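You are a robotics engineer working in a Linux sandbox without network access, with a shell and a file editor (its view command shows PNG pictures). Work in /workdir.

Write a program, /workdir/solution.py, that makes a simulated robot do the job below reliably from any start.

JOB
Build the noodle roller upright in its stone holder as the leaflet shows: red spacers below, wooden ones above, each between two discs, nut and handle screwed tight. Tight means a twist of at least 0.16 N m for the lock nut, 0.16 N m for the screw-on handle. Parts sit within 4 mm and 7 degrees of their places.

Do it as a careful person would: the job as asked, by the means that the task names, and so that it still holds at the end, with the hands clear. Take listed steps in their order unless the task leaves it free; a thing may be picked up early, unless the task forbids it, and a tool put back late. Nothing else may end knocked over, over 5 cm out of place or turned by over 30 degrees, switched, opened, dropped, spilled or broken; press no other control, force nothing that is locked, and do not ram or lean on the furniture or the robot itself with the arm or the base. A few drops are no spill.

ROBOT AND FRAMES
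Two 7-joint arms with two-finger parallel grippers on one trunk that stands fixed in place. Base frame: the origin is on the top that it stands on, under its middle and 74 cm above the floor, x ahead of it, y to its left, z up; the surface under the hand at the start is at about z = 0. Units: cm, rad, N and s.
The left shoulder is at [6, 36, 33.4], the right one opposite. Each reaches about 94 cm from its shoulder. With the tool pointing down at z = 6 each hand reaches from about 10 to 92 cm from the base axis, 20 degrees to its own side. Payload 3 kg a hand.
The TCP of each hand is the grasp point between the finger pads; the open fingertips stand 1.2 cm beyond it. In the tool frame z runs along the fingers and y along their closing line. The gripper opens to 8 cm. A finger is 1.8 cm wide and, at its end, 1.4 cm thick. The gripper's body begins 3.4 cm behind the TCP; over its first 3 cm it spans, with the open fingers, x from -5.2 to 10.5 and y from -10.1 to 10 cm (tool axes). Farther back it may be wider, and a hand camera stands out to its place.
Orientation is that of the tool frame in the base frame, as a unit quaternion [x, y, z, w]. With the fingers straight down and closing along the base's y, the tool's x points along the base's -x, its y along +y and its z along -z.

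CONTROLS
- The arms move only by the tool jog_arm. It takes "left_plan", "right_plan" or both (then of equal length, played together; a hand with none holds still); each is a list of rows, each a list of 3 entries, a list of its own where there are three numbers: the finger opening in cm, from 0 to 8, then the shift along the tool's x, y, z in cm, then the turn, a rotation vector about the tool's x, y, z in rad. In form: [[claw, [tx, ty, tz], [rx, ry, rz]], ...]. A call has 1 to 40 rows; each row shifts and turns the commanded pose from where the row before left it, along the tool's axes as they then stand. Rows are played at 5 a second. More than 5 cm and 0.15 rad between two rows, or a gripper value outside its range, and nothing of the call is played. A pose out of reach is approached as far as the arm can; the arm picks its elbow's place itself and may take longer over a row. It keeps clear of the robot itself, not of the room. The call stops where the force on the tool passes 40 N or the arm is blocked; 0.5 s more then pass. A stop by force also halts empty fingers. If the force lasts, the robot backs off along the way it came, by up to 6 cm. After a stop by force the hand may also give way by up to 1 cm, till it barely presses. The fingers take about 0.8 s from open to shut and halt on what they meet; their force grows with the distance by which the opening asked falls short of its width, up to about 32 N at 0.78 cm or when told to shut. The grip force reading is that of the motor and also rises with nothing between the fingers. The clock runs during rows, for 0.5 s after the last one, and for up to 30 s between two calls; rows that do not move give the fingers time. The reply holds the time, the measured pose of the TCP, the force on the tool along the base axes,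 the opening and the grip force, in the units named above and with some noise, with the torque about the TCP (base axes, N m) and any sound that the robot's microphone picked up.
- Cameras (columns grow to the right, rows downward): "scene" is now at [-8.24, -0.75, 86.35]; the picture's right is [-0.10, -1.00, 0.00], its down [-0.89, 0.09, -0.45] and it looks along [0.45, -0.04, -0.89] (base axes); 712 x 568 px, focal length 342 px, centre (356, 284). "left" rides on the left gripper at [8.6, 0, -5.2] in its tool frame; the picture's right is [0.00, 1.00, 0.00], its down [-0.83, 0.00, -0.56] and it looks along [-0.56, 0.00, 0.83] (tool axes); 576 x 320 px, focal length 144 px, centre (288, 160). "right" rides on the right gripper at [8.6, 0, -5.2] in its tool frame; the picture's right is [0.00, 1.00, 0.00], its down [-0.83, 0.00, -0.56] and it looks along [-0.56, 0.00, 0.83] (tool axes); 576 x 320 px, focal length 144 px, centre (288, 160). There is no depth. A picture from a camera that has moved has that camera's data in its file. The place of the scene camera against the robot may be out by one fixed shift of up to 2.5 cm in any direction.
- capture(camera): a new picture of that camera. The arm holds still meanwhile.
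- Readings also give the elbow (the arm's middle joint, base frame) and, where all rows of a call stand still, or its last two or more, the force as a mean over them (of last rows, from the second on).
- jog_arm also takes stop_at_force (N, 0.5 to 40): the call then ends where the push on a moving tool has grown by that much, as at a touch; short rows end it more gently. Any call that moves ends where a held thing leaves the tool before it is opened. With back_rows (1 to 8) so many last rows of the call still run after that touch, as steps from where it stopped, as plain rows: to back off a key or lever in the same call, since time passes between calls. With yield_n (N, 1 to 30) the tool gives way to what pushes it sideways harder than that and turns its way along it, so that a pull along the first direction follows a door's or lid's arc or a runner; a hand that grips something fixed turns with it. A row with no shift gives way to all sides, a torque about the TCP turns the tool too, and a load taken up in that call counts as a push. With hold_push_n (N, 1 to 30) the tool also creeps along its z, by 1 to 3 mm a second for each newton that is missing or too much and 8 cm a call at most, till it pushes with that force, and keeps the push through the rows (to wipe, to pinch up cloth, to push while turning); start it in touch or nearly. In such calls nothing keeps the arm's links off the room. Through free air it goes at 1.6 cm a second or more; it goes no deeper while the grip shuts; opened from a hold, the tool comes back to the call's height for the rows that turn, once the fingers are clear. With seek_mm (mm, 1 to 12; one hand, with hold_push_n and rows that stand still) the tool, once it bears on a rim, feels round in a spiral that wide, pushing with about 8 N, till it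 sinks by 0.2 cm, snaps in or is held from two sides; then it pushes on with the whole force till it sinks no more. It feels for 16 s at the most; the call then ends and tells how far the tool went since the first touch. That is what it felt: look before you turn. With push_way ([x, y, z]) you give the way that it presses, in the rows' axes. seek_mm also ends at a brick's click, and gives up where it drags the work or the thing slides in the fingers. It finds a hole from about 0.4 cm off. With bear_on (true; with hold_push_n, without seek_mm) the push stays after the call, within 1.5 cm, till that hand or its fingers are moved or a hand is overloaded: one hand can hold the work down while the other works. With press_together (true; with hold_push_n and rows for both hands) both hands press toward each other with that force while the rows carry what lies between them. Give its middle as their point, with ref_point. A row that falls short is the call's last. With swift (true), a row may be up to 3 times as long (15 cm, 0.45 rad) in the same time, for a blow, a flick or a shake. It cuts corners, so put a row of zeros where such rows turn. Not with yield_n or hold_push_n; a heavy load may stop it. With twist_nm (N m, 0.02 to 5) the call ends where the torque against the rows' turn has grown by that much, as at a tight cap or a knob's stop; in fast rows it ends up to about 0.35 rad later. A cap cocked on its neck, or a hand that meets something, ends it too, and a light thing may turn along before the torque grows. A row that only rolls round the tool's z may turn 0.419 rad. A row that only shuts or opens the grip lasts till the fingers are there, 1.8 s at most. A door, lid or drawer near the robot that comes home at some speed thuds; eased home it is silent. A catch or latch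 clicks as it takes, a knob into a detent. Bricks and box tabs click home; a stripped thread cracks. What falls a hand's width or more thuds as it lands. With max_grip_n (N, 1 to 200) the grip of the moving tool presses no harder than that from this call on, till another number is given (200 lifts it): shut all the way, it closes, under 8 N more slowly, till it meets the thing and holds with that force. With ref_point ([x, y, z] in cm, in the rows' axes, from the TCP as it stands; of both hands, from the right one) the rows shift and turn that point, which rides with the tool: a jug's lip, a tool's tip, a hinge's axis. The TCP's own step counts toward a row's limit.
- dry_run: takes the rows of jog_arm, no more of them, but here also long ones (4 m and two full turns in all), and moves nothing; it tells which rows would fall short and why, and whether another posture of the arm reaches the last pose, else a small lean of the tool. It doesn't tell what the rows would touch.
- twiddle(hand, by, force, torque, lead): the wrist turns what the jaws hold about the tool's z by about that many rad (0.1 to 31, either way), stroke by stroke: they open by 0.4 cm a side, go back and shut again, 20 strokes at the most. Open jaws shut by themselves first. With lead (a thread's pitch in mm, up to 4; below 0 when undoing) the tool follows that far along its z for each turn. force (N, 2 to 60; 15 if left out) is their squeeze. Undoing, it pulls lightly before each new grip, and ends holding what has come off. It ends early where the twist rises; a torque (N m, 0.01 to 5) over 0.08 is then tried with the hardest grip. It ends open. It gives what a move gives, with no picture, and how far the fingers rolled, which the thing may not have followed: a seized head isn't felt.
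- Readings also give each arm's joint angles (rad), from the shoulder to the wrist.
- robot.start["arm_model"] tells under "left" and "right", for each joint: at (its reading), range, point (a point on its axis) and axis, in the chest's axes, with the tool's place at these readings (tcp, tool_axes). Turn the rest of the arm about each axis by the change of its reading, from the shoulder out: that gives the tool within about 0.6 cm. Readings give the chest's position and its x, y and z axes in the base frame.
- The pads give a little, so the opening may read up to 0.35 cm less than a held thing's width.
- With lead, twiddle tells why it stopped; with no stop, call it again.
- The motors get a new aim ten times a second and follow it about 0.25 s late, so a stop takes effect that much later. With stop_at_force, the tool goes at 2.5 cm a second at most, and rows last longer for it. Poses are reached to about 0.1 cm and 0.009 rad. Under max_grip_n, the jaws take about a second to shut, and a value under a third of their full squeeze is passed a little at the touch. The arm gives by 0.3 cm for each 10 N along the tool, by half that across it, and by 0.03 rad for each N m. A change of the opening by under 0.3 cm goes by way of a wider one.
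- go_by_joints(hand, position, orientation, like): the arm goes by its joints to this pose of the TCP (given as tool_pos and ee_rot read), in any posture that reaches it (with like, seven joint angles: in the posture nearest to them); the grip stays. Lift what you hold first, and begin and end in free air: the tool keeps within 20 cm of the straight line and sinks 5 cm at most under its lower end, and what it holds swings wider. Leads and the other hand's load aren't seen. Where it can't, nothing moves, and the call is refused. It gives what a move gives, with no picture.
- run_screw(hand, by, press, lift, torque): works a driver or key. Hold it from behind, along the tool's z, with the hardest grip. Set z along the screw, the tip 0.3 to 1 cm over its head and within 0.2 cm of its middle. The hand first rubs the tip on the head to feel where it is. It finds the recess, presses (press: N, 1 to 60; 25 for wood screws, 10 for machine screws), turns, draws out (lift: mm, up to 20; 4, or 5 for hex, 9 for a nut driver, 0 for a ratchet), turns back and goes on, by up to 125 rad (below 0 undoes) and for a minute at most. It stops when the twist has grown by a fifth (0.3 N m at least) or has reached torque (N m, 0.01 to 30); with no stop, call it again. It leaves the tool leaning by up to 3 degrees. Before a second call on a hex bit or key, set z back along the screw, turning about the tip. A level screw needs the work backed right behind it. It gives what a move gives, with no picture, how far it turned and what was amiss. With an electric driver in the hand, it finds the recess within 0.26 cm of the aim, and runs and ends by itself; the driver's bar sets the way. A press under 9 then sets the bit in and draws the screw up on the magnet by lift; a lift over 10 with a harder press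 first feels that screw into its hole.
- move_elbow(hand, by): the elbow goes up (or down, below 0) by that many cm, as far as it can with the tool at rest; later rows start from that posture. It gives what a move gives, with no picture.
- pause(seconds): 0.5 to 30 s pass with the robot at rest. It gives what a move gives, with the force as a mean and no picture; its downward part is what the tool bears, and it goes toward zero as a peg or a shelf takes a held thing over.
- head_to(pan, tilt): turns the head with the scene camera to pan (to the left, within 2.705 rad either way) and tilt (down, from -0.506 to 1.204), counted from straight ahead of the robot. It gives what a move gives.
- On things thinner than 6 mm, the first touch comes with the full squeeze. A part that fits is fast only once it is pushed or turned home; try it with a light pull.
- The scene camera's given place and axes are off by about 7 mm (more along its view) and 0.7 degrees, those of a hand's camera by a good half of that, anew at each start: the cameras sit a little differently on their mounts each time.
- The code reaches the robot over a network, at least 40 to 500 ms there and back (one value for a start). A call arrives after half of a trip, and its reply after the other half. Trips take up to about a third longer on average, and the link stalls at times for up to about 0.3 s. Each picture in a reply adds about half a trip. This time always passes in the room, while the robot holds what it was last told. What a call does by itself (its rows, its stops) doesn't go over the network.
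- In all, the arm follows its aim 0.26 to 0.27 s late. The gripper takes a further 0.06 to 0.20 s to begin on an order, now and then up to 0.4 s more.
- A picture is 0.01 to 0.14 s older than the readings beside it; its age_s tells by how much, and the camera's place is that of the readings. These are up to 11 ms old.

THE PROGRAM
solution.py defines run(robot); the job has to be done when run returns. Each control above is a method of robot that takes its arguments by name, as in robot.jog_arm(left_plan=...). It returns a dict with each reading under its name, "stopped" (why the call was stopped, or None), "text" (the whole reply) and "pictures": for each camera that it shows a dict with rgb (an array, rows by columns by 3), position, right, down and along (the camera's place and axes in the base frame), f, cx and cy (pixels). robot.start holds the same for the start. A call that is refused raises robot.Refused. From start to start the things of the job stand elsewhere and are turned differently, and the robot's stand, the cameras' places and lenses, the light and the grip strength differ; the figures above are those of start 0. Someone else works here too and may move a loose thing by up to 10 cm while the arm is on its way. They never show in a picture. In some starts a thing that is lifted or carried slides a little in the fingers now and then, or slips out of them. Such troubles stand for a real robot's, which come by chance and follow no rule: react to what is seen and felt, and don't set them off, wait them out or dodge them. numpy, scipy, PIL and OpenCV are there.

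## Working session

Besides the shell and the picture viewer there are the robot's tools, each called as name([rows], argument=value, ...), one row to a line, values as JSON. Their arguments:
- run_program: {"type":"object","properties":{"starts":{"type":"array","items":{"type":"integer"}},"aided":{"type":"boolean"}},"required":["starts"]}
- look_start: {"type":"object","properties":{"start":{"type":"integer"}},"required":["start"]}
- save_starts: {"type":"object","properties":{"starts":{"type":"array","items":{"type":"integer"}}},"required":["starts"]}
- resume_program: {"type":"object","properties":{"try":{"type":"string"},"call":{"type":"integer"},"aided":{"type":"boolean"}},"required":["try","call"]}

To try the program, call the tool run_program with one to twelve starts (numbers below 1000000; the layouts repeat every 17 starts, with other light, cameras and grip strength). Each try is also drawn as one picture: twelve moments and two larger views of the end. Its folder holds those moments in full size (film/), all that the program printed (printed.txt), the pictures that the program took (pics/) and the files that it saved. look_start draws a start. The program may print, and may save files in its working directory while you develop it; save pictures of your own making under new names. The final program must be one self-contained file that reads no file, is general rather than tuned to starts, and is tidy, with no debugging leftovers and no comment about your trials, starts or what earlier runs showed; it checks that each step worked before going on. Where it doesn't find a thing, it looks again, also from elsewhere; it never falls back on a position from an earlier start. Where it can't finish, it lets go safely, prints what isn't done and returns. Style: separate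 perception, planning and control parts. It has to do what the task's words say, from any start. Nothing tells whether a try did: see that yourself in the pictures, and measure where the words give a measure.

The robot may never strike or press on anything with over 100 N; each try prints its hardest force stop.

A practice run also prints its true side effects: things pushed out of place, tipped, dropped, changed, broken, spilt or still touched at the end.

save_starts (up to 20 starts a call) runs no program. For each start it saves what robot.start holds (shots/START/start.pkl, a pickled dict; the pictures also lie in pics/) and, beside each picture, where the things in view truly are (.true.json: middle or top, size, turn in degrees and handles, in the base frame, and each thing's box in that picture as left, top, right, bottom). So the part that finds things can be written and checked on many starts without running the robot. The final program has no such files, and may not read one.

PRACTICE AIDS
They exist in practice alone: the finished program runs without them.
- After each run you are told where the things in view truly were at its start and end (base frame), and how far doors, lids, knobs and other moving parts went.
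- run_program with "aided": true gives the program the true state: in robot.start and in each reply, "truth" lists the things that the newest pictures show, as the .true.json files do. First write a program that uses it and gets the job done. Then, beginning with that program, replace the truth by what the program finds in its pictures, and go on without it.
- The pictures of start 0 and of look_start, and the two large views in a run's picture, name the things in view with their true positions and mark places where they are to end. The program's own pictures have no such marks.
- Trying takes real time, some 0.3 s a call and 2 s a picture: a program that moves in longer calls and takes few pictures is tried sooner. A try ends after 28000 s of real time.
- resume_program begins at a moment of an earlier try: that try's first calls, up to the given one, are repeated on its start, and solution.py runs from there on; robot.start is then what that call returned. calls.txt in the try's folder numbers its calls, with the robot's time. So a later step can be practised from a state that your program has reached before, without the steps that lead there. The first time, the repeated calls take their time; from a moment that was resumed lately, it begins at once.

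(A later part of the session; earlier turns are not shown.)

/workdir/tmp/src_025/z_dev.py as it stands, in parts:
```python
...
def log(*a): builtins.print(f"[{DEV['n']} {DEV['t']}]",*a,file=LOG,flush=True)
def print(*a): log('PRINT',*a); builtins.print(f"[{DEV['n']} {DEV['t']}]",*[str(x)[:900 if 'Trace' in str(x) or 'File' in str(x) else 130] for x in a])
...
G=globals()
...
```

```bash
cd /workdir; sed -n 290,545p src/c_plan.py; cat src/z_dev.py
```

```text
LOOK_HEIGHT = 3.0                         # of a held part's foot over the tip
DIP, LET_GO, WAY_OUT = 0.21, 0.6, 5.5     # of a hand that sets a part down on the stack
CAMERA, GAZE = np.array([8.6, 0, -5.2]), unit([-0.47, 0, 0.88])     # in tool axes
BALANCED = (-1.5, -2.6, 0.0, 1.0)         # places along the spindle at which it does not swing in the fingers
ANYWHERE = (4.0, 6.5, 9.0, 0.0, -3.6)
OPENINGS = {DISC: 6.8, SPINDLE: 3.5}
RESTS = {"left": ((42, 36, 33), -1.92), "right": ((42, -46, 33), 1.75)}


def opening_for(kind):
    return OPENINGS.get(kind, 4.8)


def load_of(held):
    """Balls round a held thing, in tool axes."""
    if held.kind is DISC:
        return np.array([(*point, 0.6) for point in (held.centre, *held.ring(0, 2.0, 10))])
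    return np.array([(*point, radius) for start, end, radius in held.rods()
                     for point in np.linspace(start, end, int(np.linalg.norm(end - start) / 1.5) + 2)])


def rest_moves(side):
    """Poses out of the other arm's way from which the camera overlooks the table."""
    place, yaw = RESTS[side]
    poses = [(Pose(place + rise * UP, pointing_down(yaw + swing)), 4 * abs(swing) + 0.1 * rise)
             for swing in (0, -0.3, 0.3) for rise in (0, 5, 12)]
    return [Move(pose, cost=cost) for pose, cost in poses]


def view_moves(target, yaw, distance, room, lean=0.0):
    """Poses from which the camera sees a point from about that far, looking toward about `yaw`."""
    moves = []
    for swing in (0, -0.4, 0.4):
        R = pointing_down(yaw + swing, lean)
        for farther in (0, 4, 10, 22):
            for shift in (0 * EX, -5 * EX, 5 * EX, 6 * EY, -6 * EY):
                pose = Pose(target + shift - R @ (CAMERA + (distance + farther) * GAZE), R)
                moves.append(Move(pose, cost=abs(swing) + 0.1 * farther + 0.12 * np.linalg.norm(shift)))
    gaps = room.hand_gap([move.goal for move in moves], hand_balls(8.0))
    return [move for move, gap in zip(moves, gaps) if gap > 4.5]


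def grasp_pose(thing, yaw, lean, offset=0.0, aside=0.0):
    """The pose that grips a thing at `offset` along it, `aside` from the pads' middle. The fingertips
    stay just clear of the table, except at a disc, which is so thin that they have to go right down."""
    R, leaning = pointing_down(yaw, lean), 0.5 * abs(np.sin(lean))
    point = thing.centre + offset * thing.axis + aside * heading(yaw) + (leaning if thing.upright else 0.2) * UP
    lowest = FINGERTIP + leaning + (-0.3 if thing.kind is DISC else 0.2)
    return Pose(np.r_[point[:2], max(point[2], lowest)], R)


def yaw_along(thing):
    """The yaw at which the camera looks along a thing toward its foot."""
    return np.arctan2(-thing.axis[1], -thing.axis[0])


def grips_along(thing, offsets):
    return [(grasp_pose(thing, yaw_along(thing), lean, offset), 3 * abs(lean) + 0.2 * rank)
            for rank, offset in enumerate(offsets) for lean in LEANS[2:-2]]


def lifting_grips(thing):
    """The poses from above in which a loose thing can be carried to its place, each with its cost.
    A hand that takes a lying part leans toward its upper end, so that it still points down when the part stands."""
    yaw, offset = yaw_along(thing), {DISC: 0.2, HANDLE: 2.0}.get(thing.kind, 0.0)
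    if thing.kind is SPINDLE:
        return grips_along(thing, BALANCED)
    if not thing.upright:
        yaws = [yaw] if thing.kind is HANDLE else [yaw, yaw + np.pi]
        return [(grasp_pose(thing, angle, lean, offset), 3 * abs(lean - 0.4)) for angle in yaws for lean in LEANS[5:]]
    if thing.level:
        return [(grasp_pose(thing, angle, lean, offset), 5 * abs(lean)) for angle in YAWS for lean in LEANS]
    return [(grasp_pose(thing, yaw + flip + swing, lean, offset, aside), 8 * abs(swing) + 5 * abs(lean) + abs(aside))
            for flip in (0, np.pi) for swing in (0, -0.15, 0.15, -0.3, 0.3)     # the pads meet its level diameter
            for lean in LEANS for aside in (0, -0.55, 0.55)]


def rough_grips(thing):
    """The poses in which a lying thing is held just well enough to be moved aside, each with its cost."""
    if thing.kind in (SPINDLE, HANDLE):
        return grips_along(thing, ANYWHERE if thing.kind is SPINDLE else (0.0, 2.5, -2.0))
    return [(grasp_pose(thing, yaw, lean, aside=aside), 2 * abs(lean) + abs(aside))
            for yaw in YAWS for lean in LEANS[::2] for aside in (0, -0.6, 0.6)]


def seat_gap(layout, spindle, pose):
    """How far a hand that takes the spindle in this pose will be from the holder when it is in."""
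    floor = np.r_[layout.holder.centre[:2], BORE_FLOOR]
    seated = upright_moves(spindle.carried(pose.inverse()), floor, 0.0, 0.0)[0].goal
    return Room(drums=[(floor, HOLDER.radius, HOLDER.length)]).hand_gap([seated], hand_balls(1.0))[0]


def grasp_moves(layout, things, grips=lifting_grips):
    """Ways to take one of some loose things."""
    moves, whole_room = [], room_of(layout)
    for thing in things:
        room, hand = room_of(layout, thing), hand_balls(opening_for(thing.kind))
        poses, costs = zip(*grips(thing))
        gaps = np.min([room.hand_gap([pose.moved(rise * UP) for pose in poses], hand) for rise in (0, 2, 4)], 0)
        if grips is lifting_grips and thing.kind is SPINDLE:
            gaps = np.minimum(gaps, [seat_gap(layout, thing, pose) for pose in poses])
        if grips is lifting_grips and not thing.upright:
            gaps -= 0.6                 # it could be moved aside instead
        for rise, least, extra in ((HOVER, 3.0, 0.0), (2 * HOVER, 1.5, 0.6), (HOVER, 0.5, 2.0)):
            aloft = whole_room.hand_gap([pose.moved(rise * UP) for pose in poses], hand)
            moves += [Move(pose.moved(rise * UP), [pose], cost + extra + 3 * max(1.2 - gap, 0), thing)
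                      for pose, cost, gap, above in zip(poses, costs, gaps, aloft) if gap > -0.1 and above > least]
    return moves


def pulling_moves(layout, spindle):
    """Ways to draw the lying spindle over the table to where there is room to lift it."""
    room, balls, shares, places = room_of(layout, spindle), load_of(spindle), np.linspace(0, 1, 7), []
    for shift in (length * heading(yaw) for length in (3, 6, 9, 13) for yaw in YAWS[::2]):
        swept, there = balls[:, :3] + shares[:, None, None] * shift, spindle.at(spindle.centre + shift)
        gaps = (np.minimum(room.distance(swept), trunk_distance(swept, 1.0)) - balls[:, 3]).min(1)
        if gaps.min() > min(gaps[0] - 0.1, 2.0) and swept[-1, :, 0].min() > 8:
            then = replace(layout, loose=layout.others(spindle) + [there])
            costs = sorted(move.cost for move in grasp_moves(then, [there]))
            places += [(np.mean(costs[:4]) + 0.08 * np.linalg.norm(shift), shift)] if costs else []
    grasps, hand = grasp_moves(layout, [spindle], rough_grips), hand_balls(opening_for(SPINDLE))
    return [replace(move, way=[move.goal, move.goal.moved(shift)], cost=move.cost + cost)
            for cost, shift in sorted(places, key=lambda place: place[0])[:6] for move in grasps
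            if room.hand_gap([move.goal.moved(share * shift) for share in shares[1:]], hand).min() > 0.5]


def clearing_moves(layout, kind):
    """Ways to get hold of a lying part of this kind in order to move it out of a tight place."""
    lying = [thing for thing in layout.parts(kind) if not thing.upright]
    return pulling_moves(layout, *lying) if lying and kind is SPINDLE else grasp_moves(layout, lying, rough_grips)


def upright_axes(held):
    """Tool axes, all round, with which a held thing stands upright."""
    R = pointing_down(0.0)
    return [turn(yaw * UP) @ turn_onto(R @ held.axis, UP) @ R for yaw in YAWS]


def upright_moves(held, foot, rise, sink):
    """Poses that hold a thing upright with its foot `rise` above a point, to be lowered to `sink` below it."""
    poses = [Pose(foot - R @ held.foot, R) for R in upright_axes(held)]
    return [Move(pose.moved((rise + more) * UP), [pose.moved(-sink * UP)], 0.3 * more)
            for pose in poses for more in (0, 3)]


def looking_shift(held):
    """The least shift, in tool axes, of a hand over the tip that lets its camera see past the held part."""
    way, balls = np.cross(EY, held.axis), np.vstack([BODY_BALLS[:-2], load_of(held)])

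    def hidden(shift):
        marks = [held.foot - shift * way - depth * held.axis for depth in (LOOK_HEIGHT, LOOK_HEIGHT + 3)]
        return (rod_distance(balls[:, :3], [(CAMERA, mark, 1.0) for mark in marks]) < balls[:, 3]).any()

    return min(np.arange(-18, 18.1, 0.5), key=lambda shift: (hidden(shift), abs(shift))) * way


def threading_moves(held, tip, depth):
    """Ways to look at the tip past a held part and then to bring the part down over it by `depth`."""
    aside = looking_shift(held)
    return [Move(move.entry.moved(move.entry.R @ aside), [move.entry, move.goal], move.cost)
            for move in upright_moves(held, tip, LOOK_HEIGHT + 0.2, depth)]


def free_spots(layout, held):
    """Where a held part's middle can come to rest, as (place, cost): on the emptiest stretch
    of the table, or for a disc rather on a bare peg."""
    height = held.kind.length / 2 if held.upright else held.kind.radius
    spots = np.mgrid[18:48:3.0, -15:36:3.0, 0:1].reshape(3, -1).T
    spots = spots[rod_distance(spots, [rod for peg in layout.pegs for rod in peg.rods()]) > 10]
    spots = spots[np.argsort(-np.minimum(room_of(layout).distance(spots), trunk_distance(spots, 4.0)))[:20]]
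    rods = [rod for thing in layout.loose for rod in thing.rods()]
    pegs = [peg for peg in layout.pegs if held.kind is DISC and rod_distance(peg.centre, rods) > DISC.radius]
    return [(np.r_[peg.centre[:2], PEG_HEIGHT], 0.0) for peg in pegs] + [(spot + height * UP, 6.0) for spot in spots]


def setting_moves(layout, held, taken_at):
    """Ways to put a held part down, as it stood or lay, on a free spot near where it was taken."""
    axes = upright_axes(held) if held.upright else [turn(yaw * UP) @ taken_at.R for yaw in YAWS]
    poses = [(Pose(spot - R @ held.centre, R), cost) for spot, cost in free_spots(layout, held) for R in axes[::2]]
    moves = [Move(pose.moved(HOVER * UP), [pose], cost + 0.03 * pose.apart(taken_at)) for pose, cost in poses]
    return clear_moves(moves, room_of(layout), hand_balls(opening_for(held.kind)), 0.0)


def offering_moves(held):
    """Poses in which the left hand holds out a part, its axis level, to the right hand."""
    moves = []
    for bearing in -np.pi / 2 + np.array([0, -0.3, 0.3]):
        R = pointing_sideways(bearing, 0.0) @ turn(np.pi / 4 * UP)
        R = turn_onto(R @ held.axis, -R[:, 2]) @ R
        moves += [Move(Pose((x, 0, 46) - R @ held.centre, R), cost=abs(bearing + np.pi / 2)) for x in (38, 46)]
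    return moves


def accepting_moves(part, giver):
    """Poses from which a hand goes straight on to take a part by its far end, across the giver's fingers."""
    across = unit(np.cross(giver.R[:, 1], part.axis))
    axes = [np.array([np.cross(side * across, part.axis), side * across, part.axis]).T for side in (1, -1)]
    return [Move(Pose(part.centre - 1.5 * HOVER * part.axis, R)) for R in axes]


def squared(held, lying):
    """A part, in tool axes, as the closing pads set it; of a lying one, the end toward the camera is to be the top."""
    axis = unit(held.axis * (1, 0, 1))
    return Thing(held.kind, held.centre * (1, 0, 1), -axis if lying and axis[0] < 0 else axis)


def pinch_of(held):
    """The middle of the stretch along which the pads press on a held part, in tool axes."""
    line = held.centre + np.linspace(-0.5, 0.5, 11)[:, None] * held.kind.length * held.axis
    on_pads = line[np.abs(line[:, 2] - 0.15) < FINGERTIP - 0.15]
    return on_pads.mean(0) if len(on_pads) else held.centre


def swing_poses(pose, centre, stages):
    """Poses that swing a hand round the part it holds on the spindle until it lies nearly level."""
    angle = np.pi / 2 - DIP - np.arctan2(pose.R[2, 0], -pose.R[2, 2])
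    return [pose.turned(share * angle * pose.R[:, 1], centre) for share in np.linspace(0, 1, stages + 1)[1:]]


def lowering_moves(layout, held, moves):
    """Adds to the moves that put a part over the tip the swing, the way down to its seat and the way out."""
    longer = []
    for move in moves:
        centre = move.goal.to_base(held.centre)
        swing = swing_poses(move.goal, centre, 5)
        drop = centre[2] - layout.stack_top() - held.kind.length / 2 - LET_GO
        down = [swing[-1].moved(-share * drop * UP) for share in (0.33, 0.67, 1.0)]
        out = down[-1].moved(-WAY_OUT * unit(down[-1].R[:, 2] * (1, 1, 0)) + 0.5 * WAY_OUT * UP)
        longer.append(Move(move.entry, move.way + swing + down + [out], move.cost))
    around, hand = room_of(layout, roller=False), hand_balls(opening_for(held.kind))
    gaps = [around.hand_gap(move.way[-5:], hand).min() for move in longer]
    return [Move(move.entry, move.way, move.cost + max(3 - gap, 0)) for move, gap in zip(longer, gaps) if gap > 0.3]


def clear_moves(moves, room, hand, least):
    """The moves at whose goals the hand keeps off the room, the tight ones made dearer."""
    gaps = room.hand_gap([move.goal for move in moves], hand)
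    return [Move(move.entry, move.way, move.cost + max(least + 2.5 - gap, 0))
            for move, gap in zip(moves, gaps) if gap > least]


def steadying_moves(layout):
    """Ways to take the standing spindle's grip between the holder and the first disc."""
    moves = []
    for bearing in np.radians(np.arange(-10, 141, 10)):
        R = pointing_sideways(bearing, np.radians(15))
        pose = Pose(np.r_[layout.tip[:2], 7.1] - 0.85 * R[:, 2], R)
        moves += [Move(pose.moved(-back * heading(bearing)), [pose], 0.8 * abs(bearing - 1.5) + 0.1 * back)
                  for back in (6, 9)]
    return clear_moves(moves, room_of(layout, roller=False), hand_balls(5.0), -0.5)




# ---------------- development only ----------------
import pickle, time, traceback, builtins, os
np.set_printoptions(suppress=True,linewidth=220,precision=2)
LOG=open('log.txt','w'); DEV=dict(n=0,t=0,truth=[],looks=[],job=None)
def log(*a): builtins.print(f"[{DEV['n']} {DEV['t']}]",*a,file=LOG,flush=True)
def print(*a): log('PRINT',*a); builtins.print(f"[{DEV['n']} {DEV['t']}]",*[str(x)[:900 if 'Trace' in str(x) or 'File' in str(x) else 130] for x in a])
NAMES={DISC:'fluted disc',RED:'short spacer',WOOD:'long spacer',NUT:'lock nut',HANDLE:'screw-on handle',HOLDER:'stone holder',SPINDLE:'roller spindle'}
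def tru(t):
    c=[x for x in DEV['truth'] if x['name']==NAMES.get(t.kind)]
    if not c: return ''
    x=min(c,key=lambda x:np.linalg.norm(np.array(x['centre'])-t.centre)); return f"true{x['centre']} tilt {x['tilt']} err{t.centre-x['centre']}"
def ts(t): return 'None' if t is None else f"{t.kind.name} {t.centre} {'' if abs(t.axis[2]-1)<1e-6 else t.axis}"
REAL={}
class Proxy:
    def __init__(s,r): s.r=r; s.start={**(pickle.load(open(RESUME,'rb'))['start'] if RESUME else {}),**r.start}; s.Refused=r.Refused
    def __getattr__(s,name):
        def f(**kw):
            DEV['n']+=1
            t0=time.time()
            try: r=getattr(s.r,name)(**kw)
            except s.Refused as e:
                REAL['refused']=REAL.get('refused',np.zeros(2))+(1,time.time()-t0)
                log('REFUSED',name,kw.get('hand'),np.array(kw.get('position',0)),str(e)[:150]); raise
            DEV['t']=r.get('t',DEV['t']); REAL[name]=REAL.get(name,np.zeros(2))+(1,time.time()-t0)
            if name=='dry_run':
                log('DRY',r['text'][:300].replace('\n',' | ')); return r
            if name=='capture':
                DEV['truth']=r.get('truth',[]); return r
            side=kw.get('hand') or ('left' if 'left_plan' in kw else 'right')
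            extra=[l[:170] for l in r['text'].split('\n') if not l.startswith(('t:','stops so','left_','right_','chest','head','left joints','right joints'))]
            log(' ',side[0],name[:3],len(kw.get(side+'_plan',[])) or '',{k:v for k,v in kw.items() if k in('stop_at_force','twist_nm')} or '',r[side+'_tool_pos'],'F',r[side+'_wrist_force'],'T',r[side+'_wrist_torque'],'w',r[side+'_grip_width'],'q',np.array(r[side+'_joint angles']),'g',r[side+'_grasp_force'],extra or '')
            return r
        return f
def wrap(owner,name,after):
    g=owner[name] if isinstance(owner,dict) else getattr(owner,name)
    def f(*a,**k):
        t=time.process_time(); r=g(*a,**k); after(r,time.process_time()-t,*a,**k); return r
    owner.__setitem__(name,f) if isinstance(owner,dict) else setattr(owner,name,f)
G=globals()
def _look(r,dt,arm):
    r.n=DEV['n']; DEV['looks'].append(dict(n=DEV['n'],side=arm.side,mount=arm.mount.copy(),pose=(arm.pose.p,arm.pose.R),balls=[np.concatenate(p) for p in zip(*[a.balls(hand_balls(a.width)) for a in arm.rig.arms])],truth=DEV['truth'],held=arm.held and (arm.held.kind.name,arm.held.centre.copy(),arm.held.axis.copy()),tip=DEV['job'].layout.tip))
    log('LOOK',arm.side)
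wrap(Arm,'look',_look)
def _survey(r,dt,L,overview,pics):
    high,low=pics[:2],pics[2:]
    log(f'SURVEY {r} {dt:.1f}s pics {len(high)}+{len(low)} missing',{k.name:v for k,v in L.missing().items()},ts(L.holder),L.leaflet and L.leaflet[1])
    if low:
        for t in L.loose: log('      ',ts(t),tru(t))
        if L.tip is None: pickle.dump(dict(leaflet=L.leaflet,holder=L.holder.centre,loose=[(t.kind.name,t.centre,t.axis) for t in L.loose]),open('layout.pkl','wb'))
wrap(Layout,'survey',_survey)
wrap(G,'calibrate',lambda r,dt,*a: log(f'CALIB {dt:.1f}s',[(a.mount[:3],np.degrees(a.mount[3:])) for a in DEV['job'].rig.arms]))
wrap(G,'find_near',lambda r,dt,t,*a: log('NEAR',ts(r),'moved',r and r.centre-t.centre,tru(r or t)))
def _tip(r,dt,L,P,d):
    tip=L.tip
    c=[x for x in DEV['truth'] if x['name']=='roller spindle']
    log('TIP',r,'moved',None if r is None else r-tip,c and (c[0]['centre'],c[0]['tilt'],c[0]['yaw']))
wrap(G,'find_tip',_tip)
wrap(G,'find_held',lambda r,dt,h,pose,P: log('HELD',ts(h),'->',r and r.centre-h.centre,tru(h.carried(pose))))
wrap(Layout,'shows_on_top',lambda r,dt,L,P,k: log('ONTOP',k.name,r))
wrap(Layout,'disturbed',lambda r,dt,L,P: r and log('DISTURBED'))
wrap(Arm,'travel',lambda r,dt,arm,moves,*a,**k: log(f'TRAVEL {arm.side} {dt:.1f}s of {len(moves)} cost',r and round(r.cost,2),'q',arm.joints))
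wrap(Job,'sight_spindle',lambda r,dt,J,arm: log('SPINDLE in hand',ts(arm.held),tru(arm.held.carried(arm.pose)),ts(J.layout.holder),tru(J.layout.holder)))
KINDS={k.name:k for k in (DISC,RED,WOOD,NUT,HANDLE,SPINDLE,HOLDER)}
def plain(t): return t and (t.kind.name,t.centre,t.axis)
def unplain(t): return t and Thing(KINDS[t[0]],np.array(t[1]),np.array(t[2]))
def save(s,name):
    L=s.layout
    pickle.dump(dict(step=name,start={k:v for k,v in s.rig.robot.start.items() if k in('arm_model','chest position','chest axes')},leaflet=L.leaflet,holder=plain(L.holder),loose=[plain(t) for t in L.loose],tip=L.tip,mounted=[k.name for k in L.mounted],pegs=[t.centre for t in L.pegs],
        mounts=[a.mount for a in s.rig.arms],claws=[a.claw for a in s.rig.arms],steadying=bool(s.steadying)),open(f"state{DEV['n']}.pkl",'wb'))
_init=Job.__init__
def init(s,robot):
    _init(s,robot); DEV['job']=s; DEV['skip']=None
    if RESUME:
        S=pickle.load(open(RESUME,'rb')); L=s.layout; DEV['skip']=S['step']; DEV['n']=int(RESUME.split('state')[1][:-4])
        L.leaflet,L.holder,L.loose,L.tip,L.mounted=S['leaflet'],unplain(S['holder']),[unplain(t) for t in S['loose']],S['tip'],[KINDS[k] for k in S['mounted']]
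        for a,m,c in zip(s.rig.arms,S['mounts'],S['claws']): a.mount[:]=m; a.claw=c
        s.steadying=S['steadying']; L.pegs=[Thing(PEG,c) for c in S.get('pegs',[])]
Job.__init__=init
_attempt=Job.attempt
def attempt(s,name,step):
    if DEV['skip'] not in(None,name): return True
    DEV['skip']=None; save(s,name)
    log('STEP',name); r=_attempt(s,name,step); pickle.dump(DEV['looks'],open('looks.pkl','wb'))
    if STOP_AFTER and STOP_AFTER in name: save(s,[n for n,_ in s.steps()][[n for n,_ in s.steps()].index(name)+1]); raise KeyboardInterrupt
    return r
Job.attempt=attempt
FAULTS={0:{(DISC,2):'lift',(RED,2):'tilt',(NUT,1):'flip'},7:{(DISC,3):'table',(WOOD,1):'tilt',(HANDLE,1):'tilt'},12:{(SPINDLE,1):'lift',(RED,1):'lift',(NUT,1):'lift'},
 15:{(DISC,1):'tip',(WOOD,2):'lift',(HANDLE,1):'lift'},16:{(RED,1):'tip',(DISC,6):'table',(NUT,1):'table'},2:{(WOOD,3):'tilt',(DISC,7):'lift',(NUT,1):'flip'},
 3:{(RED,3):'tilt',(DISC,5):'lift',(HANDLE,1):'tilt'},13:{(DISC,4):'lift',(WOOD,1):'table',(NUT,1):'tip'}}
if os.path.exists('/workdir/tmp/faults.py'): exec(open('/workdir/tmp/faults.py').read())
COUNT=Counter()
def which(robot):
    d=[np.linalg.norm(np.array(pickle.load(open(f'/workdir/shots/{s}/start.pkl','rb'))['right_tool_pos'])-robot.start['right_tool_pos']) for s in range(17)]
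    return int(np.argmin(d)) if min(d)<.3 else None
def let_fall(arm):
    log('FAULT drop',arm.pose.p); held,arm.held=arm.held,None; arm.grip(arm.width+1.2,3); arm.shift(2*UP); arm.held=held; arm.grip(0.0)
    raise Setback('test drop')
_lift=Job.lift
def lift(s,arm,move):
    _lift(s,arm,move); kind=arm.held.kind; COUNT[kind]+=1
    mode=DEV['mode']=FAULTS.get(DEV['start'],{}).get((kind,COUNT[kind]))
    if mode=='lift': arm.shift(-3*UP+.9*arm.aim.R[:,0]); let_fall(arm)
    if mode in('table','tilt'):
        mv=setting_moves(s.layout,arm.held,Pose(np.array([30,10 if arm.side=='left' else -10,0]),s.taken_at.R))
        if mode=='tilt':
            mv=[Move(m.entry,[m.entry.turned(1.0*m.entry.R[:,1],m.entry.p).moved(-3.5*UP)],m.cost) for m in mv]; mv=clear_moves(mv,s.room,arm.hand(),.3)
        m=arm.reach(mv,s.room,'test')
        if mode=='tilt': arm.line(m.goal)
        let_fall(arm)
    if mode=='air':
        log('FAULT air'); way=unit((s.layout.holder.centre-arm.aim.p)*(1,1,0))*.5+UP*.9; rows=arm.rows_through([arm.aim.moved(7*way)],1.2,.1)
        for r in rows[2:]: r[0]=arm.width+1.2
        held,arm.held=arm.held,None; arm.jog(rows); arm.held=held; arm.grip(0.0); raise Setback('test drop')
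    if mode=='flip': log('FAULT flip'); s.turn_over(); raise Setback('test flip')
    return arm
Job.lift=lift
_fetch=Job.fetch
def fetch(s,kind,arms):
    if FAULTS.get(DEV['start'],{}).get((kind,0))=='aside' and not COUNT['aside',kind] and any(not t.upright for t in s.layout.parts(kind)):
        COUNT['aside',kind]+=1; log('FAULT aside'); found=s.approach(kind,clearing_moves(s.layout,kind),arms); log('aside',bool(found))
        if found: s.move_aside(*found)
    return _fetch(s,kind,arms)
Job.fetch=fetch
_sight=Job.sight_load
def sight_load(s,arm,missed):
    _sight(s,arm,missed)
    if DEV.get('mode')=='tip': DEV['mode']=None; arm.settle(arm.held.foot,s.layout.tip+UP+.25*EY); let_fall(arm)
Job.sight_load=sight_load
_run=run
def run(robot):
    t=time.time(); DEV['start']=None if RESUME else which(robot); log('START',DEV['start'])
    try: _run(Proxy(robot))
    except KeyboardInterrupt: pass
    except Exception: print(traceback.format_exc()[-900:]); pickle.dump(DEV['looks'],open('looks.pkl','wb'))
    log('REAL',round(time.time()-t),'cpu',round(time.process_time()),REAL)
```

```bash
cd /workdir; ls runs | tail -15; grep -n "REFUSED" runs/029_start10/log.txt | head -8 | cut -c1-260; n=$(grep -n "REFUSED" runs/029_start10/log.txt | awk -F: '{print $1}' | tail -n 900 | head -1); ls runs/029_start10/*.pkl; grep -n "STEP\|PRINT\|FAULT" runs/029_start10/log.txt | cut -c1-200 | head -40
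```

```text
027_start110
027_start111
028_start110
029_start10
029_start100
029_start102
029_start103
029_start108
029_start109
029_start110
029_start13
029_start2
029_start7
029_start8
029_start9
97:[45 96.0] REFUSED go_by_joints left [38.98  7.75 19.62] it found no way there; nothing moved
403:[273 525.5] REFUSED go_by_joints left [48.93 -3.22 29.62] it found no way there; nothing moved
404:[274 525.5] REFUSED go_by_joints left [46.96  3.99 19.55] it found no way there; nothing moved
406:[276 530.1] REFUSED go_by_joints left [48.93 -3.22 29.62] it found no way there; nothing moved
407:[277 530.1] REFUSED go_by_joints left [51.81 -0.48 27.3 ] it found no way there; nothing moved
409:[279 532.1] REFUSED go_by_joints left [48.93 -3.22 29.62] it found no way there; nothing moved
410:[280 532.1] REFUSED go_by_joints left [53.63 -3.21 30.82] it found no way there; nothing moved
412:[282 533.9] REFUSED go_by_joints left [48.93 -3.22 29.62] it found no way there; nothing moved
runs/029_start10/layout.pkl
runs/029_start10/looks.pkl
runs/029_start10/state0.pkl
runs/029_start10/state105.pkl
runs/029_start10/state132.pkl
runs/029_start10/state161.pkl
runs/029_start10/state191.pkl
runs/029_start10/state217.pkl
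runs/029_start10/state34.pkl
runs/029_start10/state78.pkl
2:[0 0] STEP finding the parts
84:[34 62.0] STEP standing the spindle in the holder
141:[78 158.5] STEP part 1 of the stack (disc)
176:[105 210.1] STEP part 2 of the stack (red spacer)
210:[132 264.9] STEP part 3 of the stack (disc)
247:[161 318.0] STEP part 4 of the stack (red spacer)
284:[191 377.3] STEP part 5 of the stack (disc)
318:[217 426.2] STEP part 6 of the stack (red spacer)
331:[227 441.7] FAULT air
334:[229 445.6] PRINT Setback in part 6 of the stack (red spacer): the red spacer has slipped from the fingers
3312:[3182 2264.5]   l jog 5  [51.52, -10.09, 34.84] F [0.8, 1.2, -0.1] T [0.01, -0.01, -0.01] w 2.58 q [3182 2264.5] PRINT               ~~~~~~~~~~~~~~^
```

```bash
cd /workdir; sed -n 375,416p runs/029_start10/log.txt | cut -c1-250; grep -c . runs/029_start10/log.txt; for r in runs/027_* runs/029_*; do echo -n "$r $(grep -c REFUSED $r/log.txt); "; done
```

```text
[259 500.3] TRAVEL right 0.2s of 59 cost 0.6 q [ 0.81 -0.26 -0.74  2.92 -0.41  0.45 -1.72]
[260 500.3] LOOK right
[261 502.4]   r go_   [41.97, -46.05, 33.03] F [0.6, 1.1, -0.4] T [-0.01, -0.03, -0.03] w 6.82 q [ 0.51 -0.71 -0.7   2.58 -0.47  1.18 -1.62] g 0.1 
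[261 502.4] TRAVEL right 0.1s of 9 cost 0.0 q [ 0.51 -0.71 -0.7   2.58 -0.47  1.18 -1.62]
[262 502.4] LOOK right
[262 502.4] SURVEY True 7.6s pics 2+8 missing {} holder [36.6  -8.46  2.5 ]  [-41.4   65.05  -1.92  43.92  26.5 ]
[262 502.4]        disc [ 31.82 -23.63   2.2 ]  true[31.7, -23.7, 2.2] tilt 0 err[0.12 0.07 0.  ]
[262 502.4]        disc [ 31.87 -31.79   2.2 ]  true[31.7, -31.9, 2.2] tilt 0 err[0.17 0.11 0.  ]
[262 502.4]        disc [ 31.92 -39.94   2.2 ]  true[31.8, -40.1, 2.2] tilt 0 err[0.12 0.16 0.  ]
[262 502.4]        disc [ 31.98 -48.06   2.2 ]  true[31.8, -48.3, 2.2] tilt 0 err[0.18 0.24 0.  ]
[262 502.4]        red spacer [29.58 15.75  0.62]  true[29.5, 15.7, 0.6] tilt 0 err[0.08 0.05 0.03]
[262 502.4]        wooden spacer [26.72 11.04  1.25]  true[26.6, 11.0, 1.3] tilt 0 err[ 0.12  0.04 -0.05]
[262 502.4]        wooden spacer [40.73  3.94  1.25]  true[40.6, 3.9, 1.3] tilt 0 err[ 0.13  0.04 -0.05]
[262 502.4]        wooden spacer [46.96  7.19  1.25]  true[46.8, 7.1, 1.3] tilt 0 err[ 0.16  0.09 -0.05]
[262 502.4]        handle [46.31 16.16  4.  ]  true[46.1, 16.0, 4.0] tilt 0 err[0.21 0.16 0.  ]
[262 502.4]        lock nut [27.9  22.57  0.55]  true[27.9, 22.4, 0.6] tilt 0 err[-0.    0.17 -0.05]
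[263 502.4] LOOK left
[264 511.2]   l jog 1  [42.0, 36.01, 32.98] F [-0.1, 0.4, 0.1] T [-0.01, 0.02, -0.01] w 4.82 q [-0.05 -0.59  0.05  2.64  0.03  1.09 -1.95] g 0.1 
[265 514.9]   l go_   [34.98, 22.24, 10.99] F [0.1, 0.3, 0.2] T [0.02, -0.01, 0.0] w 4.82 q [ 0.02  0.04  0.79  2.84  1.79 -0.19 -1.47] g 0.1 
[266 516.6]   l go_   [29.6, 15.74, 8.4] F [-0.6, 0.0, -0.4] T [0.03, -0.04, 0.0] w 4.82 q [ 0.04  0.39  0.83  2.5   2.46 -0.47 -1.42] g 0.0 
[267 516.6] DRY every row is in reach
[267 516.6] TRAVEL left 0.5s of 222 cost 0.0 q [ 0.04  0.39  0.83  2.5   2.46 -0.47 -1.42]
[268 516.6] LOOK left
[268 516.6] NEAR red spacer [29.56 15.71  0.62]  moved [-0.02 -0.04  0.  ] true[29.5, 15.7, 0.6] tilt 0 err[0.06 0.01 0.03]
[269 517.9]   l jog 2  [29.6, 15.74, 8.4] F [1.3, -0.7, 0.1] T [0.02, 0.01, -0.01] w 4.82 q [ 0.04  0.39  0.84  2.5   2.46 -0.46 -1.42] g 0.0 
[270 522.7]   l jog 21 {'stop_at_force': 6.0} [29.6, 15.69, 1.4] F [0.1, -0.4, -0.2] T [-0.01, -0.02, 0.02] w 4.82 q [ 0.41  0.51  0.5   2.51  2.2  -0.29 -1.1 ] g 0.1 
[271 523.9]   l jog 2  [29.6, 15.69, 1.4] F [-0.1, -0.9, 0.0] T [0.01, 0.01, 0.03] w 2.63 q [ 0.41  0.51  0.5   2.51  2.2  -0.29 -1.1 ] g 37.2 
[272 525.5]   l jog 5  [29.54, 15.75, 8.41] F [-0.6, -0.4, -0.4] T [0.02, -0.02, -0.01] w 2.63 q [ 0.01  0.4   0.88  2.51  2.43 -0.47 -1.38] g 37.3 
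[273 525.5] REFUSED go_by_joints left [48.93 -3.22 29.62] it found no way there; nothing moved
[274 525.5] REFUSED go_by_joints left [46.96  3.99 19.55] it found no way there; nothing moved
[275 530.1]   l jog 11  [47.09, 3.9, 19.7] F [0.0, 0.1, 0.0] T [-0.01, -0.04, -0.04] w 2.63 q [-0.38  0.34  1.19  2.27  2.18 -0.19 -1.54] g 37.6 
[276 530.1] REFUSED go_by_joints left [48.93 -3.22 29.62] it found no way there; nothing moved
[277 530.1] REFUSED go_by_joints left [51.81 -0.48 27.3 ] it found no way there; nothing moved
[278 532.1]   l jog 6  [51.83, -0.49, 27.35] F [-1.1, 0.2, -0.3] T [0.0, 0.01, 0.0] w 2.63 q [-0.57  0.57  1.45  2.09  2.07 -0.29 -1.78] g 37.3 
[279 532.1] REFUSED go_by_joints left [48.93 -3.22 29.62] it found no way there; nothing moved
[280 532.1] REFUSED go_by_joints left [53.63 -3.21 30.82] it found no way there; nothing moved
[281 533.9]   l jog 5  [53.66, -3.2, 30.71] F [-0.6, 0.7, -0.4] T [0.01, -0.01, -0.02] w 2.63 q [-0.56  0.66  1.51  2.02  1.95 -0.3  -1.83] g 36.8 
[282 533.9] REFUSED go_by_joints left [48.93 -3.22 29.62] it found no way there; nothing moved
[283 533.9] REFUSED go_by_joints left [53.72 -5.22 32.47] it found no way there; nothing moved
[284 535.7]   l jog 5  [53.77, -5.19, 32.45] F [-0.3, 0.7, 0.4] T [-0.02, 0.0, 0.03] w 2.63 q [-0.53  0.74  1.55  1.97  1.91 -0.36 -1.91] g 37.1 
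[285 535.7] REFUSED go_by_joints left [48.93 -3.22 29.62] it found no way there; nothing moved
[286 535.7] REFUSED go_by_joints left [53.49 -6.8  33.49] it found no way there; nothing moved
3324
runs/027_start100 15; runs/027_start101 24; runs/027_start102 16; runs/027_start103 16; runs/027_start104 17; runs/027_start105 13; runs/027_start106 11; runs/027_start107 17; runs/027_start108 7; runs/027_start109 15; runs/027_start110 12; runs/027_start111 7; runs/029_start10 1941; runs/029_start100 13; runs/029_start102 15; runs/029_start103 23; runs/029_start108 6; runs/029_start109 16; runs/029_start110 11; runs/029_start13 3; runs/029_start2 14; runs/029_start7 20; runs/029_start8 8; runs/029_start9 19; 
```

```bash
cd /workdir; cat tmp/deep.py | head -60; for r in runs/029_*; do grep -B8 "CRESTS" $r/log.txt | grep -o "w [0-9.]* \|CRESTS.*" | tr '\n' ' ' | sed 's/CRESTS[^w]*/\n/g' | grep -o "w [45]\.[0-9]* .*" ; done | head -30
```

```text
import re,glob,sys,numpy as np
rows=[]
for f in sorted(glob.glob('/workdir/runs/0[2-9][0-9]_start*/log.txt')):
    if f[14:17] not in sys.argv[1].split(','): continue
    L=[l.rstrip() for l in open(f) if re.match(r'\[\d',l)]
    P=lambda l:np.array(eval(re.search(r'(\[[-\d.]+, [-\d.]+, [-\d.]+\]) F',l)[1])); W=lambda l:float(re.search(r' w (\S+)',l)[1]); G=lambda l:float(re.search(r' g (\S+)',l)[1])
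    for k,l in enumerate(L):
        if "'stop_at_force': 15.0" in l and re.search(r'jog 2[0-9] ',l) and W(L[k-1])>4.5 and 'jog 2 ' in L[k-1] and "12.0" in L[k+1]:
            held=[p for p in L[:k] if 'HELD' in p][-1]; h=re.search(r'HELD disc \[(.*?)\] (\[.*?\])? ?->',held)
            tip=[p for p in L[:k] if 'TIP' in p][-1]; t=np.array(re.search(r'TIP \[(.*?)\]',tip)[1].split(),float)
            c=np.array(h[1].split(),float); ax=np.array(h[2][1:-1].split(),float) if h[2] else np.array([0,0,1.])
            ev='held thing' in L[k+1] or W(L[k+1])<4.5
            rows.append((f[14:].split('/')[0],int(l[1:].split()[0]),ev,c[0],c[2],ax[0],W(L[k-2]),W(L[k-1]),W(l),W(L[k+1]),G(L[k-1]),G(l),*(P(L[k-1])-t)[:2],*(P(l)-P(L[k-1]))))
if len(sys.argv)>2:
    for r in rows:
        if r[2] or sys.argv[2]=='all': print(r[0],r[1],'EV' if r[2] else '  ',' '.join(f'{x:5.2f}' for x in r[3:]))
A=np.array([r[2:] for r in rows],float); ev=A[:,0]>0
print(len(A),'events',ev.sum()); print('hx hz ax w0 w1 w2 w3 g1 g2 ox oy dx dy dz')
for s in (ev,~ev):
    if s.any(): print(np.round(A[s,1:].mean(0),2),'\n  sd',np.round(A[s,1:].std(0),2))
w 4.97  w 6.83  w 6.83  w 6.83  w 5.12  
w 4.97  w 6.74  w 6.74  w 5.05  
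w 4.98  w 6.79  w 6.79  w 5.06  
w 4.97  w 6.78  w 6.78  w 5.08  
w 4.95  w 6.79  w 6.79  w 5.02  
w 4.95  w 6.81  w 6.81  w 5.07  
w 4.97  w 6.8  w 6.8  w 5.1  
w 4.98  w 6.77  w 6.77  w 5.09  
w 4.97  w 6.84  w 6.84  w 5.03  
w 4.94  w 6.75  w 6.75  w 5.07  
w 4.96  w 6.78  w 6.78  w 5.07  
w 4.92  w 6.75  w 6.75  w 5.05  
w 4.94  w 6.75  w 6.75  w 5.06  
w 4.98  w 6.82  w 6.82  w 5.03  
w 4.91  w 6.81  w 6.81  w 5.03  
w 4.97  w 6.8  w 6.8  w 5.03  
w 4.97  w 6.77  w 6.77  w 5.05  
w 4.97  w 6.74  w 6.74  w 5.04  
w 4.98  w 6.77  w 6.77  w 5.05  
w 4.98  w 6.81  w 6.81  w 5.07  
```

```bash
cd /workdir; python3 tmp/deep.py 029 all | cut -c1-170 | head -80
```

```text
029_start10 98     0.01  0.20  0.00  5.03  5.10  5.10  5.10  9.60 10.00 -0.04  0.01 -0.11  0.14 -0.09
029_start10 154    -0.00  0.21  0.00  5.05  5.13  5.13  5.13  9.30  9.50  0.01  0.01 -0.09  0.18 -0.07
029_start10 210    -0.01  0.12  0.00  5.04  5.10  5.10  5.10  9.60 10.50  0.00  0.04 -0.09  0.14  0.00
029_start100 94    -0.10  0.17  0.00  5.08  5.11  5.11  5.11  8.40  8.90  0.13 -0.14 -0.17  0.25 -0.12
029_start100 148 EV  0.04  0.19 -0.00  4.99  5.02  4.94  3.86  8.70  7.10  0.07  0.01 -0.17  0.17 -0.03
029_start100 205    -0.05  0.24  0.00  5.10  5.13  5.13  5.13  8.60  8.80  0.03  0.00 -0.29  0.29 -0.04
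029_start100 258     0.07  0.19  0.00  5.08  5.11  5.11  5.11  8.80  9.20 -0.12  0.08 -0.11  0.08 -0.08
029_start100 333     0.07  0.28  0.00  5.12  5.13  5.13  5.13  9.30  9.30  0.00 -0.05  0.13 -0.23 -0.20
029_start100 392     0.01  0.13  0.00  5.06  5.13  5.13  5.13  9.00  8.50 -0.11 -0.09  0.23  0.01 -0.01
029_start102 118    -0.05  0.16  0.00  4.95  4.99  4.98  4.95  8.80  8.60 -0.33  0.22  0.06 -0.06 -0.29
029_start102 175 EV  0.00  0.18  0.00  4.97  5.01  4.97  4.20  8.50  6.30 -0.06  0.08  0.11  0.21 -0.08
029_start102 237     0.06  0.16 -0.00  5.00  5.04  5.00  5.01  8.80  6.20 -0.08  0.15  0.01  0.08 -0.15
029_start102 300     0.00  0.24  0.16  4.96  5.04  4.98  4.98  8.20  6.80 -0.21  0.13 -0.12  0.26 -0.18
029_start102 363 EV  0.12  0.29 -0.16  4.99  5.07  4.96  4.25  8.40  6.00  0.09 -0.09  0.10 -0.14 -0.26
029_start102 460     0.07  0.24 -0.16  5.04  5.10  5.07  5.07  8.60  7.90  0.08  0.08 -0.12  0.26 -0.23
029_start103 95    -0.01  0.16 -0.00  5.03  5.11  5.06  5.06  9.60  9.50  0.00  0.00 -0.23  0.25  0.06
029_start103 198     0.02  0.15  0.00  4.93  4.98  5.00  5.00  9.50  8.90  0.00 -0.11  0.03  0.21 -0.02
029_start103 261     0.03  0.22 -0.00  5.07  5.09  5.10  5.10 10.10  9.90 -0.03  0.00 -0.05  0.14 -0.06
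029_start103 325    -0.10  0.26  0.16  5.10  5.12  5.11  5.09 10.10  9.50  0.15 -0.08 -0.33  0.31 -0.02
029_start103 380    -0.02  0.24  0.16  5.00  5.05  4.97  4.94  9.70  8.10 -0.01  0.04 -0.25  0.08 -0.19
029_start103 479     0.07  0.33 -0.16  5.06  5.10  5.07  5.06 10.50  9.50  0.01  0.05 -0.30  0.24 -0.39
029_start108 99     0.04  0.14 -0.00  5.05  5.07  5.11  5.11  9.30 10.30 -0.11  0.05 -0.01  0.20 -0.13
029_start108 155    -0.02  0.23 -0.00  5.07  5.11  5.11  5.11  9.70  9.50 -0.05 -0.03 -0.11  0.22 -0.12
029_start108 215     0.01  0.14  0.00  5.07  5.10  5.12  5.12  9.30 10.20  0.03 -0.03 -0.23  0.11  0.00
029_start108 351 EV  0.02  0.14 -0.00  4.95  4.99  4.95  3.99  9.90  8.00  0.09  0.02 -0.04  0.15 -0.07
029_start108 405    -0.03  0.13  0.00  5.06  5.13  5.14  5.14  9.20  9.90  0.06 -0.10 -0.12  0.14 -0.07
029_start108 464     0.03  0.18  0.00  5.09  5.11  5.11  5.11  9.60  9.50  0.08 -0.04 -0.04  0.00 -0.18
029_start109 149    -0.01  0.19 -0.00  4.96  4.99  4.98  4.95  9.10  8.50  0.02 -0.01 -0.12  0.18 -0.12
029_start109 207     0.00  0.14  0.00  4.99  5.04  5.02  5.02  9.10  8.20 -0.03 -0.06 -0.12  0.16 -0.01
029_start109 264     0.06  0.20 -0.00  5.01  5.07  5.03  4.99  9.30  8.10 -0.04  0.08 -0.12  0.11 -0.03
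029_start109 319     0.07  0.31 -0.16  5.00  5.05  4.98  4.98  8.60  8.20  0.06  0.03 -0.17  0.20 -0.40
029_start109 378    -0.02  0.17  0.00  5.03  5.08  5.00  5.00  8.60  7.60 -0.06  0.04 -0.08  0.12 -0.12
029_start109 440     0.06  0.27 -0.16  5.04  5.07  5.09  5.09  9.40  8.10 -0.04  0.02 -0.02  0.22 -0.36
029_start110 93     0.00  0.19 -0.00  5.05  5.11  5.08  5.05  9.80  9.90  0.00 -0.02 -0.05  0.16 -0.08
029_start110 146 EV  0.02  0.24  0.00  5.01  5.05  4.91  4.22  9.60  5.50  0.04 -0.04 -0.13  0.22 -0.15
029_start110 200    -0.01  0.16 -0.00  5.07  5.09  5.09  5.09  9.80  9.00  0.07  0.02 -0.14 -0.01 -0.10
029_start110 258    -0.01  0.11  0.00  5.04  5.11  5.07  5.07  9.00  8.90 -0.05  0.06 -0.04  0.13 -0.05
029_start110 312     0.00  0.11 -0.00  5.02  5.08  5.08  5.08  9.50  9.40  0.12  0.05 -0.01  0.04 -0.02
029_start110 375    -0.08  0.29  0.16  5.06  5.11  5.11  5.10  9.40  9.40 -0.02  0.02 -0.20  0.23  0.00
029_start13 139     0.03  0.21  0.00  5.01  5.07  5.02  5.02  9.40  7.90  0.07  0.01 -0.22  0.24 -0.27
029_start13 196     0.04  0.25  0.00  5.05  5.10  5.02  5.07  9.60  8.20 -0.08  0.11 -0.05  0.26 -0.04
029_start13 250     0.03  0.14  0.00  5.03  5.08  5.05  5.05  9.80  7.70  0.06  0.03  0.00  0.02 -0.10
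029_start13 356     0.02  0.17  0.00  5.08  5.11  5.10  5.10  9.10  8.50  0.09 -0.13 -0.08  0.13 -0.25
029_start13 453    -0.03  0.10  0.00  5.06  5.07  5.05  5.04  9.10  7.20 -0.13 -0.03  0.01 -0.03 -0.05
029_start13 530    -0.00  0.22  0.00  5.04  5.06  5.04  5.04  9.00  8.40 -0.16  0.13 -0.01  0.15  0.06
029_start2 145    -0.05  0.10  0.00  5.02  5.05  5.07  5.06 11.10  7.60  0.06 -0.15 -0.05  0.00  0.01
029_start2 246    -0.06  0.14  0.00  4.99  5.06  5.04  5.04 11.20  7.40  0.01 -0.04 -0.14  0.18  0.00
029_start2 310    -0.00  0.14  0.00  5.00  5.06  5.05  5.05 10.90  7.60 -0.07 -0.06  0.00  0.20 -0.12
029_start2 371    -0.02  0.13  0.00  4.99  5.04  5.03  5.03  9.70  8.00 -0.06 -0.03 -0.07  0.27 -0.04
029_start2 433    -0.06  0.30  0.16  4.94  4.99  4.97  4.97 11.20  9.60 -0.05 -0.13 -0.08  0.39 -0.24
029_start2 492     0.00  0.24 -0.16  5.02  5.07  5.05  5.05 11.60  7.20 -0.04 -0.04 -0.14  0.36 -0.12
029_start7 152    -0.02  0.22  0.00  5.01  5.10  5.04  5.04  9.50  9.00  0.08  0.04 -0.16  0.24 -0.11
029_start7 301     0.05  0.12  0.00  5.03  5.08  5.11  5.12  9.50 10.80 -0.13  0.00 -0.07  0.19 -0.06
029_start7 362    -0.03  0.15  0.00  5.00  5.08  5.01  5.02  9.40  6.90  0.10  0.03 -0.04  0.18 -0.07
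029_start7 423     0.01  0.23  0.16  5.01  5.09  5.06  5.06  9.10  7.90 -0.03  0.16  0.11  0.13 -0.12
029_start7 581    -0.01  0.28 -0.16  5.03  5.13  5.11  5.11  9.00  7.80 -0.01 -0.06 -0.05  0.30 -0.22
029_start7 642    -0.08  0.29  0.16  4.91  4.98  5.00  5.00 11.50 10.40 -0.01 -0.07  0.04  0.42 -0.25
029_start8 141     0.01  0.19 -0.00  5.03  5.11  5.11  5.10 10.90 10.20  0.03  0.10 -0.09  0.02 -0.09
029_start8 196     0.09  0.16  0.00  5.00  5.05  5.00  4.97 10.00  7.70 -0.14  0.08 -0.07  0.09 -0.06
029_start8 248    -0.02  0.14 -0.00  5.00  5.08  5.09  5.09 10.30  8.30  0.09 -0.11 -0.23  0.21 -0.14
029_start8 306    -0.02  0.18  0.00  5.04  5.10  5.10  5.10  9.80  9.90 -0.02  0.07 -0.04  0.15 -0.23
029_start8 410     0.02  0.18  0.00  5.02  5.09  5.08  5.05 10.40  9.00 -0.02 -0.01  0.11 -0.19 -0.10
029_start8 508    -0.06  0.17 -0.00  5.02  5.12  5.08  5.08  9.90  8.80  0.00 -0.05 -0.17  0.15 -0.11
029_start9 99    -0.03  0.17  0.00  5.03  5.07  5.04  5.04  9.60  8.90  0.19 -0.09 -0.12  0.19 -0.13
029_start9 235 EV -0.01  0.21 -0.00  4.97  5.02  4.94  4.10  9.10  7.90  0.00 -0.04 -0.04  0.09 -0.07
029_start9 347    -0.03  0.22 -0.00  5.03  5.08  5.05  5.05  9.60  8.40 -0.02 -0.11 -0.12  0.27 -0.13
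029_start9 400    -0.01  0.15  0.00  5.02  5.10  5.05  5.05  9.40  7.70  0.03 -0.12 -0.05  0.32 -0.21
029_start9 629    -0.04  0.18 -0.00  5.07  5.14  5.08  5.08  9.50  8.50 -0.01 -0.05  0.04  0.07 -0.05
029_start9 687     0.02  0.18  0.00  5.08  5.14  5.09  5.09  9.50  8.50  0.07 -0.08  0.11 -0.13 -0.02
69 events 6
hx hz ax w0 w1 w2 w3 g1 g2 ox oy dx dy dz
[ 0.03  0.21 -0.03  4.98  5.03  4.94  4.1   9.03  6.8   0.04 -0.01 -0.03
  0.12 -0.11] 
  sd [0.04 0.05 0.06 0.02 0.03 0.02 0.14 0.56 0.94 0.05 0.05 0.11 0.12 0.08]
[-0.    0.19  0.    5.03  5.08  5.06  5.06  9.58  8.7  -0.01 -0.   -0.08
  0.15 -0.11] 
  sd [0.04 0.06 0.07 0.04 0.04 0.05 0.05 0.74 1.   0.09 0.08 0.11 0.13 0.1 ]
```

```bash
cd /workdir; cat > tmp/cw.py <<'E'
import re,glob,numpy as np
out=[]
for f in sorted(glob.glob('/workdir/runs/02[79]_start*/log.txt')):
    L=[l.rstrip() for l in open(f) if re.match(r'\[\d',l)]
    W=lambda l:float(re.search(r' w (\S+)',l)[1]); G=lambda l:float(re.search(r' g (\S+)',l)[1])
    for k,l in enumerate(L):
        if "'stop_at_force': 15.0" in l and re.search(r'jog 2[0-9] ',l) and W(L[k-1])>4.5 and 'jog 2 ' in L[k-1] and "12.0" in L[k+1]:
            j=max(i for i in range(k) if 'NEAR disc' in L[i])
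            cl=[W(p) for p in L[j:k] if ' jog 2 ' in p and 4.7<W(p)<5.3 and G(p)>20 and eval(re.search(r'(\[[-\d.]+, [-\d.]+, [-\d.]+\]) F',p)[1])[2]<4]
            re_=any('CRESTS' in p for p in L[j:k])
            ev='held thing' in L[k+1] or W(L[k+1])<4.5
            out.append((cl[-1] if cl else 0,re_,ev,f[14:].split('/')[0],W(l)))
for o in sorted(out):
    if o[0]<5.05: print(o)
print(sum(o[0]>=5.05 for o in out),sum(o[2] for o in out if o[0]>=5.05))
E
python3 tmp/cw.py
```

```text
(4.89, False, False, '027_start105', 4.97)
(4.9, False, False, '027_start101', 5.0)
(4.92, False, True, '027_start108', 4.97)
(4.93, False, False, '027_start107', 5.0)
(4.93, False, False, '027_start107', 5.02)
(4.93, False, False, '027_start107', 5.04)
(4.94, False, False, '027_start107', 5.0)
(4.95, False, False, '027_start105', 4.96)
(4.95, False, False, '027_start106', 5.0)
(4.95, False, False, '027_start106', 5.0)
(4.95, False, True, '027_start108', 4.94)
(4.95, False, True, '027_start110', 4.96)
(4.95, False, True, '027_start110', 4.97)
(4.96, False, False, '027_start105', 5.01)
(4.97, False, False, '027_start110', 4.95)
(4.97, False, True, '027_start102', 4.97)
(4.97, False, True, '027_start110', 4.91)
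(4.98, False, False, '027_start102', 5.01)
(4.98, False, False, '027_start104', 5.05)
(4.98, False, False, '027_start111', 5.02)
(4.98, False, True, '027_start100', 4.96)
(4.99, False, False, '027_start103', 5.01)
(4.99, False, False, '027_start106', 5.02)
(4.99, False, False, '027_start111', 5.02)
(4.99, False, False, '029_start109', 5.02)
(4.99, False, False, '029_start2', 5.03)
(4.99, False, False, '029_start2', 5.04)
(4.99, False, True, '027_start102', 4.94)
(4.99, False, True, '027_start103', 4.93)
(4.99, False, True, '029_start100', 4.94)
(5.0, False, False, '027_start102', 5.03)
(5.0, False, False, '027_start109', 5.0)
(5.0, False, False, '027_start109', 5.02)
(5.0, False, False, '029_start103', 4.97)
(5.0, False, False, '029_start109', 4.98)
(5.0, False, False, '029_start2', 5.05)
(5.0, False, False, '029_start7', 5.01)
(5.01, False, False, '027_start100', 5.01)
(5.01, False, False, '027_start101', 5.12)
(5.01, False, False, '027_start104', 5.04)
(5.01, False, False, '027_start104', 5.06)
(5.01, False, False, '027_start106', 5.02)
(5.01, False, False, '027_start111', 5.05)
(5.01, False, False, '029_start109', 4.98)
(5.01, False, False, '029_start109', 5.03)
(5.01, False, False, '029_start13', 5.02)
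(5.01, False, False, '029_start7', 5.04)
(5.01, False, False, '029_start7', 5.06)
(5.01, False, True, '029_start110', 4.91)
(5.02, False, False, '027_start103', 5.08)
(5.02, False, False, '027_start104', 5.01)
(5.02, False, False, '027_start106', 5.05)
(5.02, False, False, '029_start102', 5.0)
(5.02, False, False, '029_start110', 5.08)
(5.02, False, False, '029_start2', 5.05)
(5.02, False, False, '029_start2', 5.07)
(5.02, False, False, '029_start8', 5.08)
(5.02, False, False, '029_start9', 5.05)
(5.03, False, False, '027_start101', 5.14)
(5.03, False, False, '027_start102', 5.09)
(5.03, False, False, '027_start104', 5.07)
(5.03, False, False, '027_start106', 5.05)
(5.03, False, False, '027_start111', 5.03)
(5.03, False, False, '027_start111', 5.03)
(5.03, False, False, '029_start10', 5.1)
(5.03, False, False, '029_start102', 4.98)
(5.03, False, False, '029_start103', 5.06)
(5.03, False, False, '029_start8', 5.09)
(5.03, False, False, '029_start8', 5.11)
(5.03, False, False, '029_start9', 5.04)
(5.03, False, False, '029_start9', 5.05)
(5.03, False, True, '029_start108', 4.95)
(5.03, True, False, '029_start108', 5.11)
(5.03, True, False, '029_start2', 4.97)
(5.03, True, False, '029_start7', 5.11)
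(5.03, True, False, '029_start7', 5.11)
(5.04, False, False, '027_start101', 5.12)
(5.04, False, False, '027_start101', 5.14)
(5.04, False, False, '027_start104', 5.06)
(5.04, False, False, '027_start109', 5.06)
(5.04, False, False, '029_start100', 5.11)
(5.04, False, False, '029_start102', 5.07)
(5.04, False, False, '029_start109', 5.09)
(5.04, False, False, '029_start13', 5.04)
(5.04, False, False, '029_start13', 5.05)
(5.04, True, False, '029_start8', 5.1)
54 5
```

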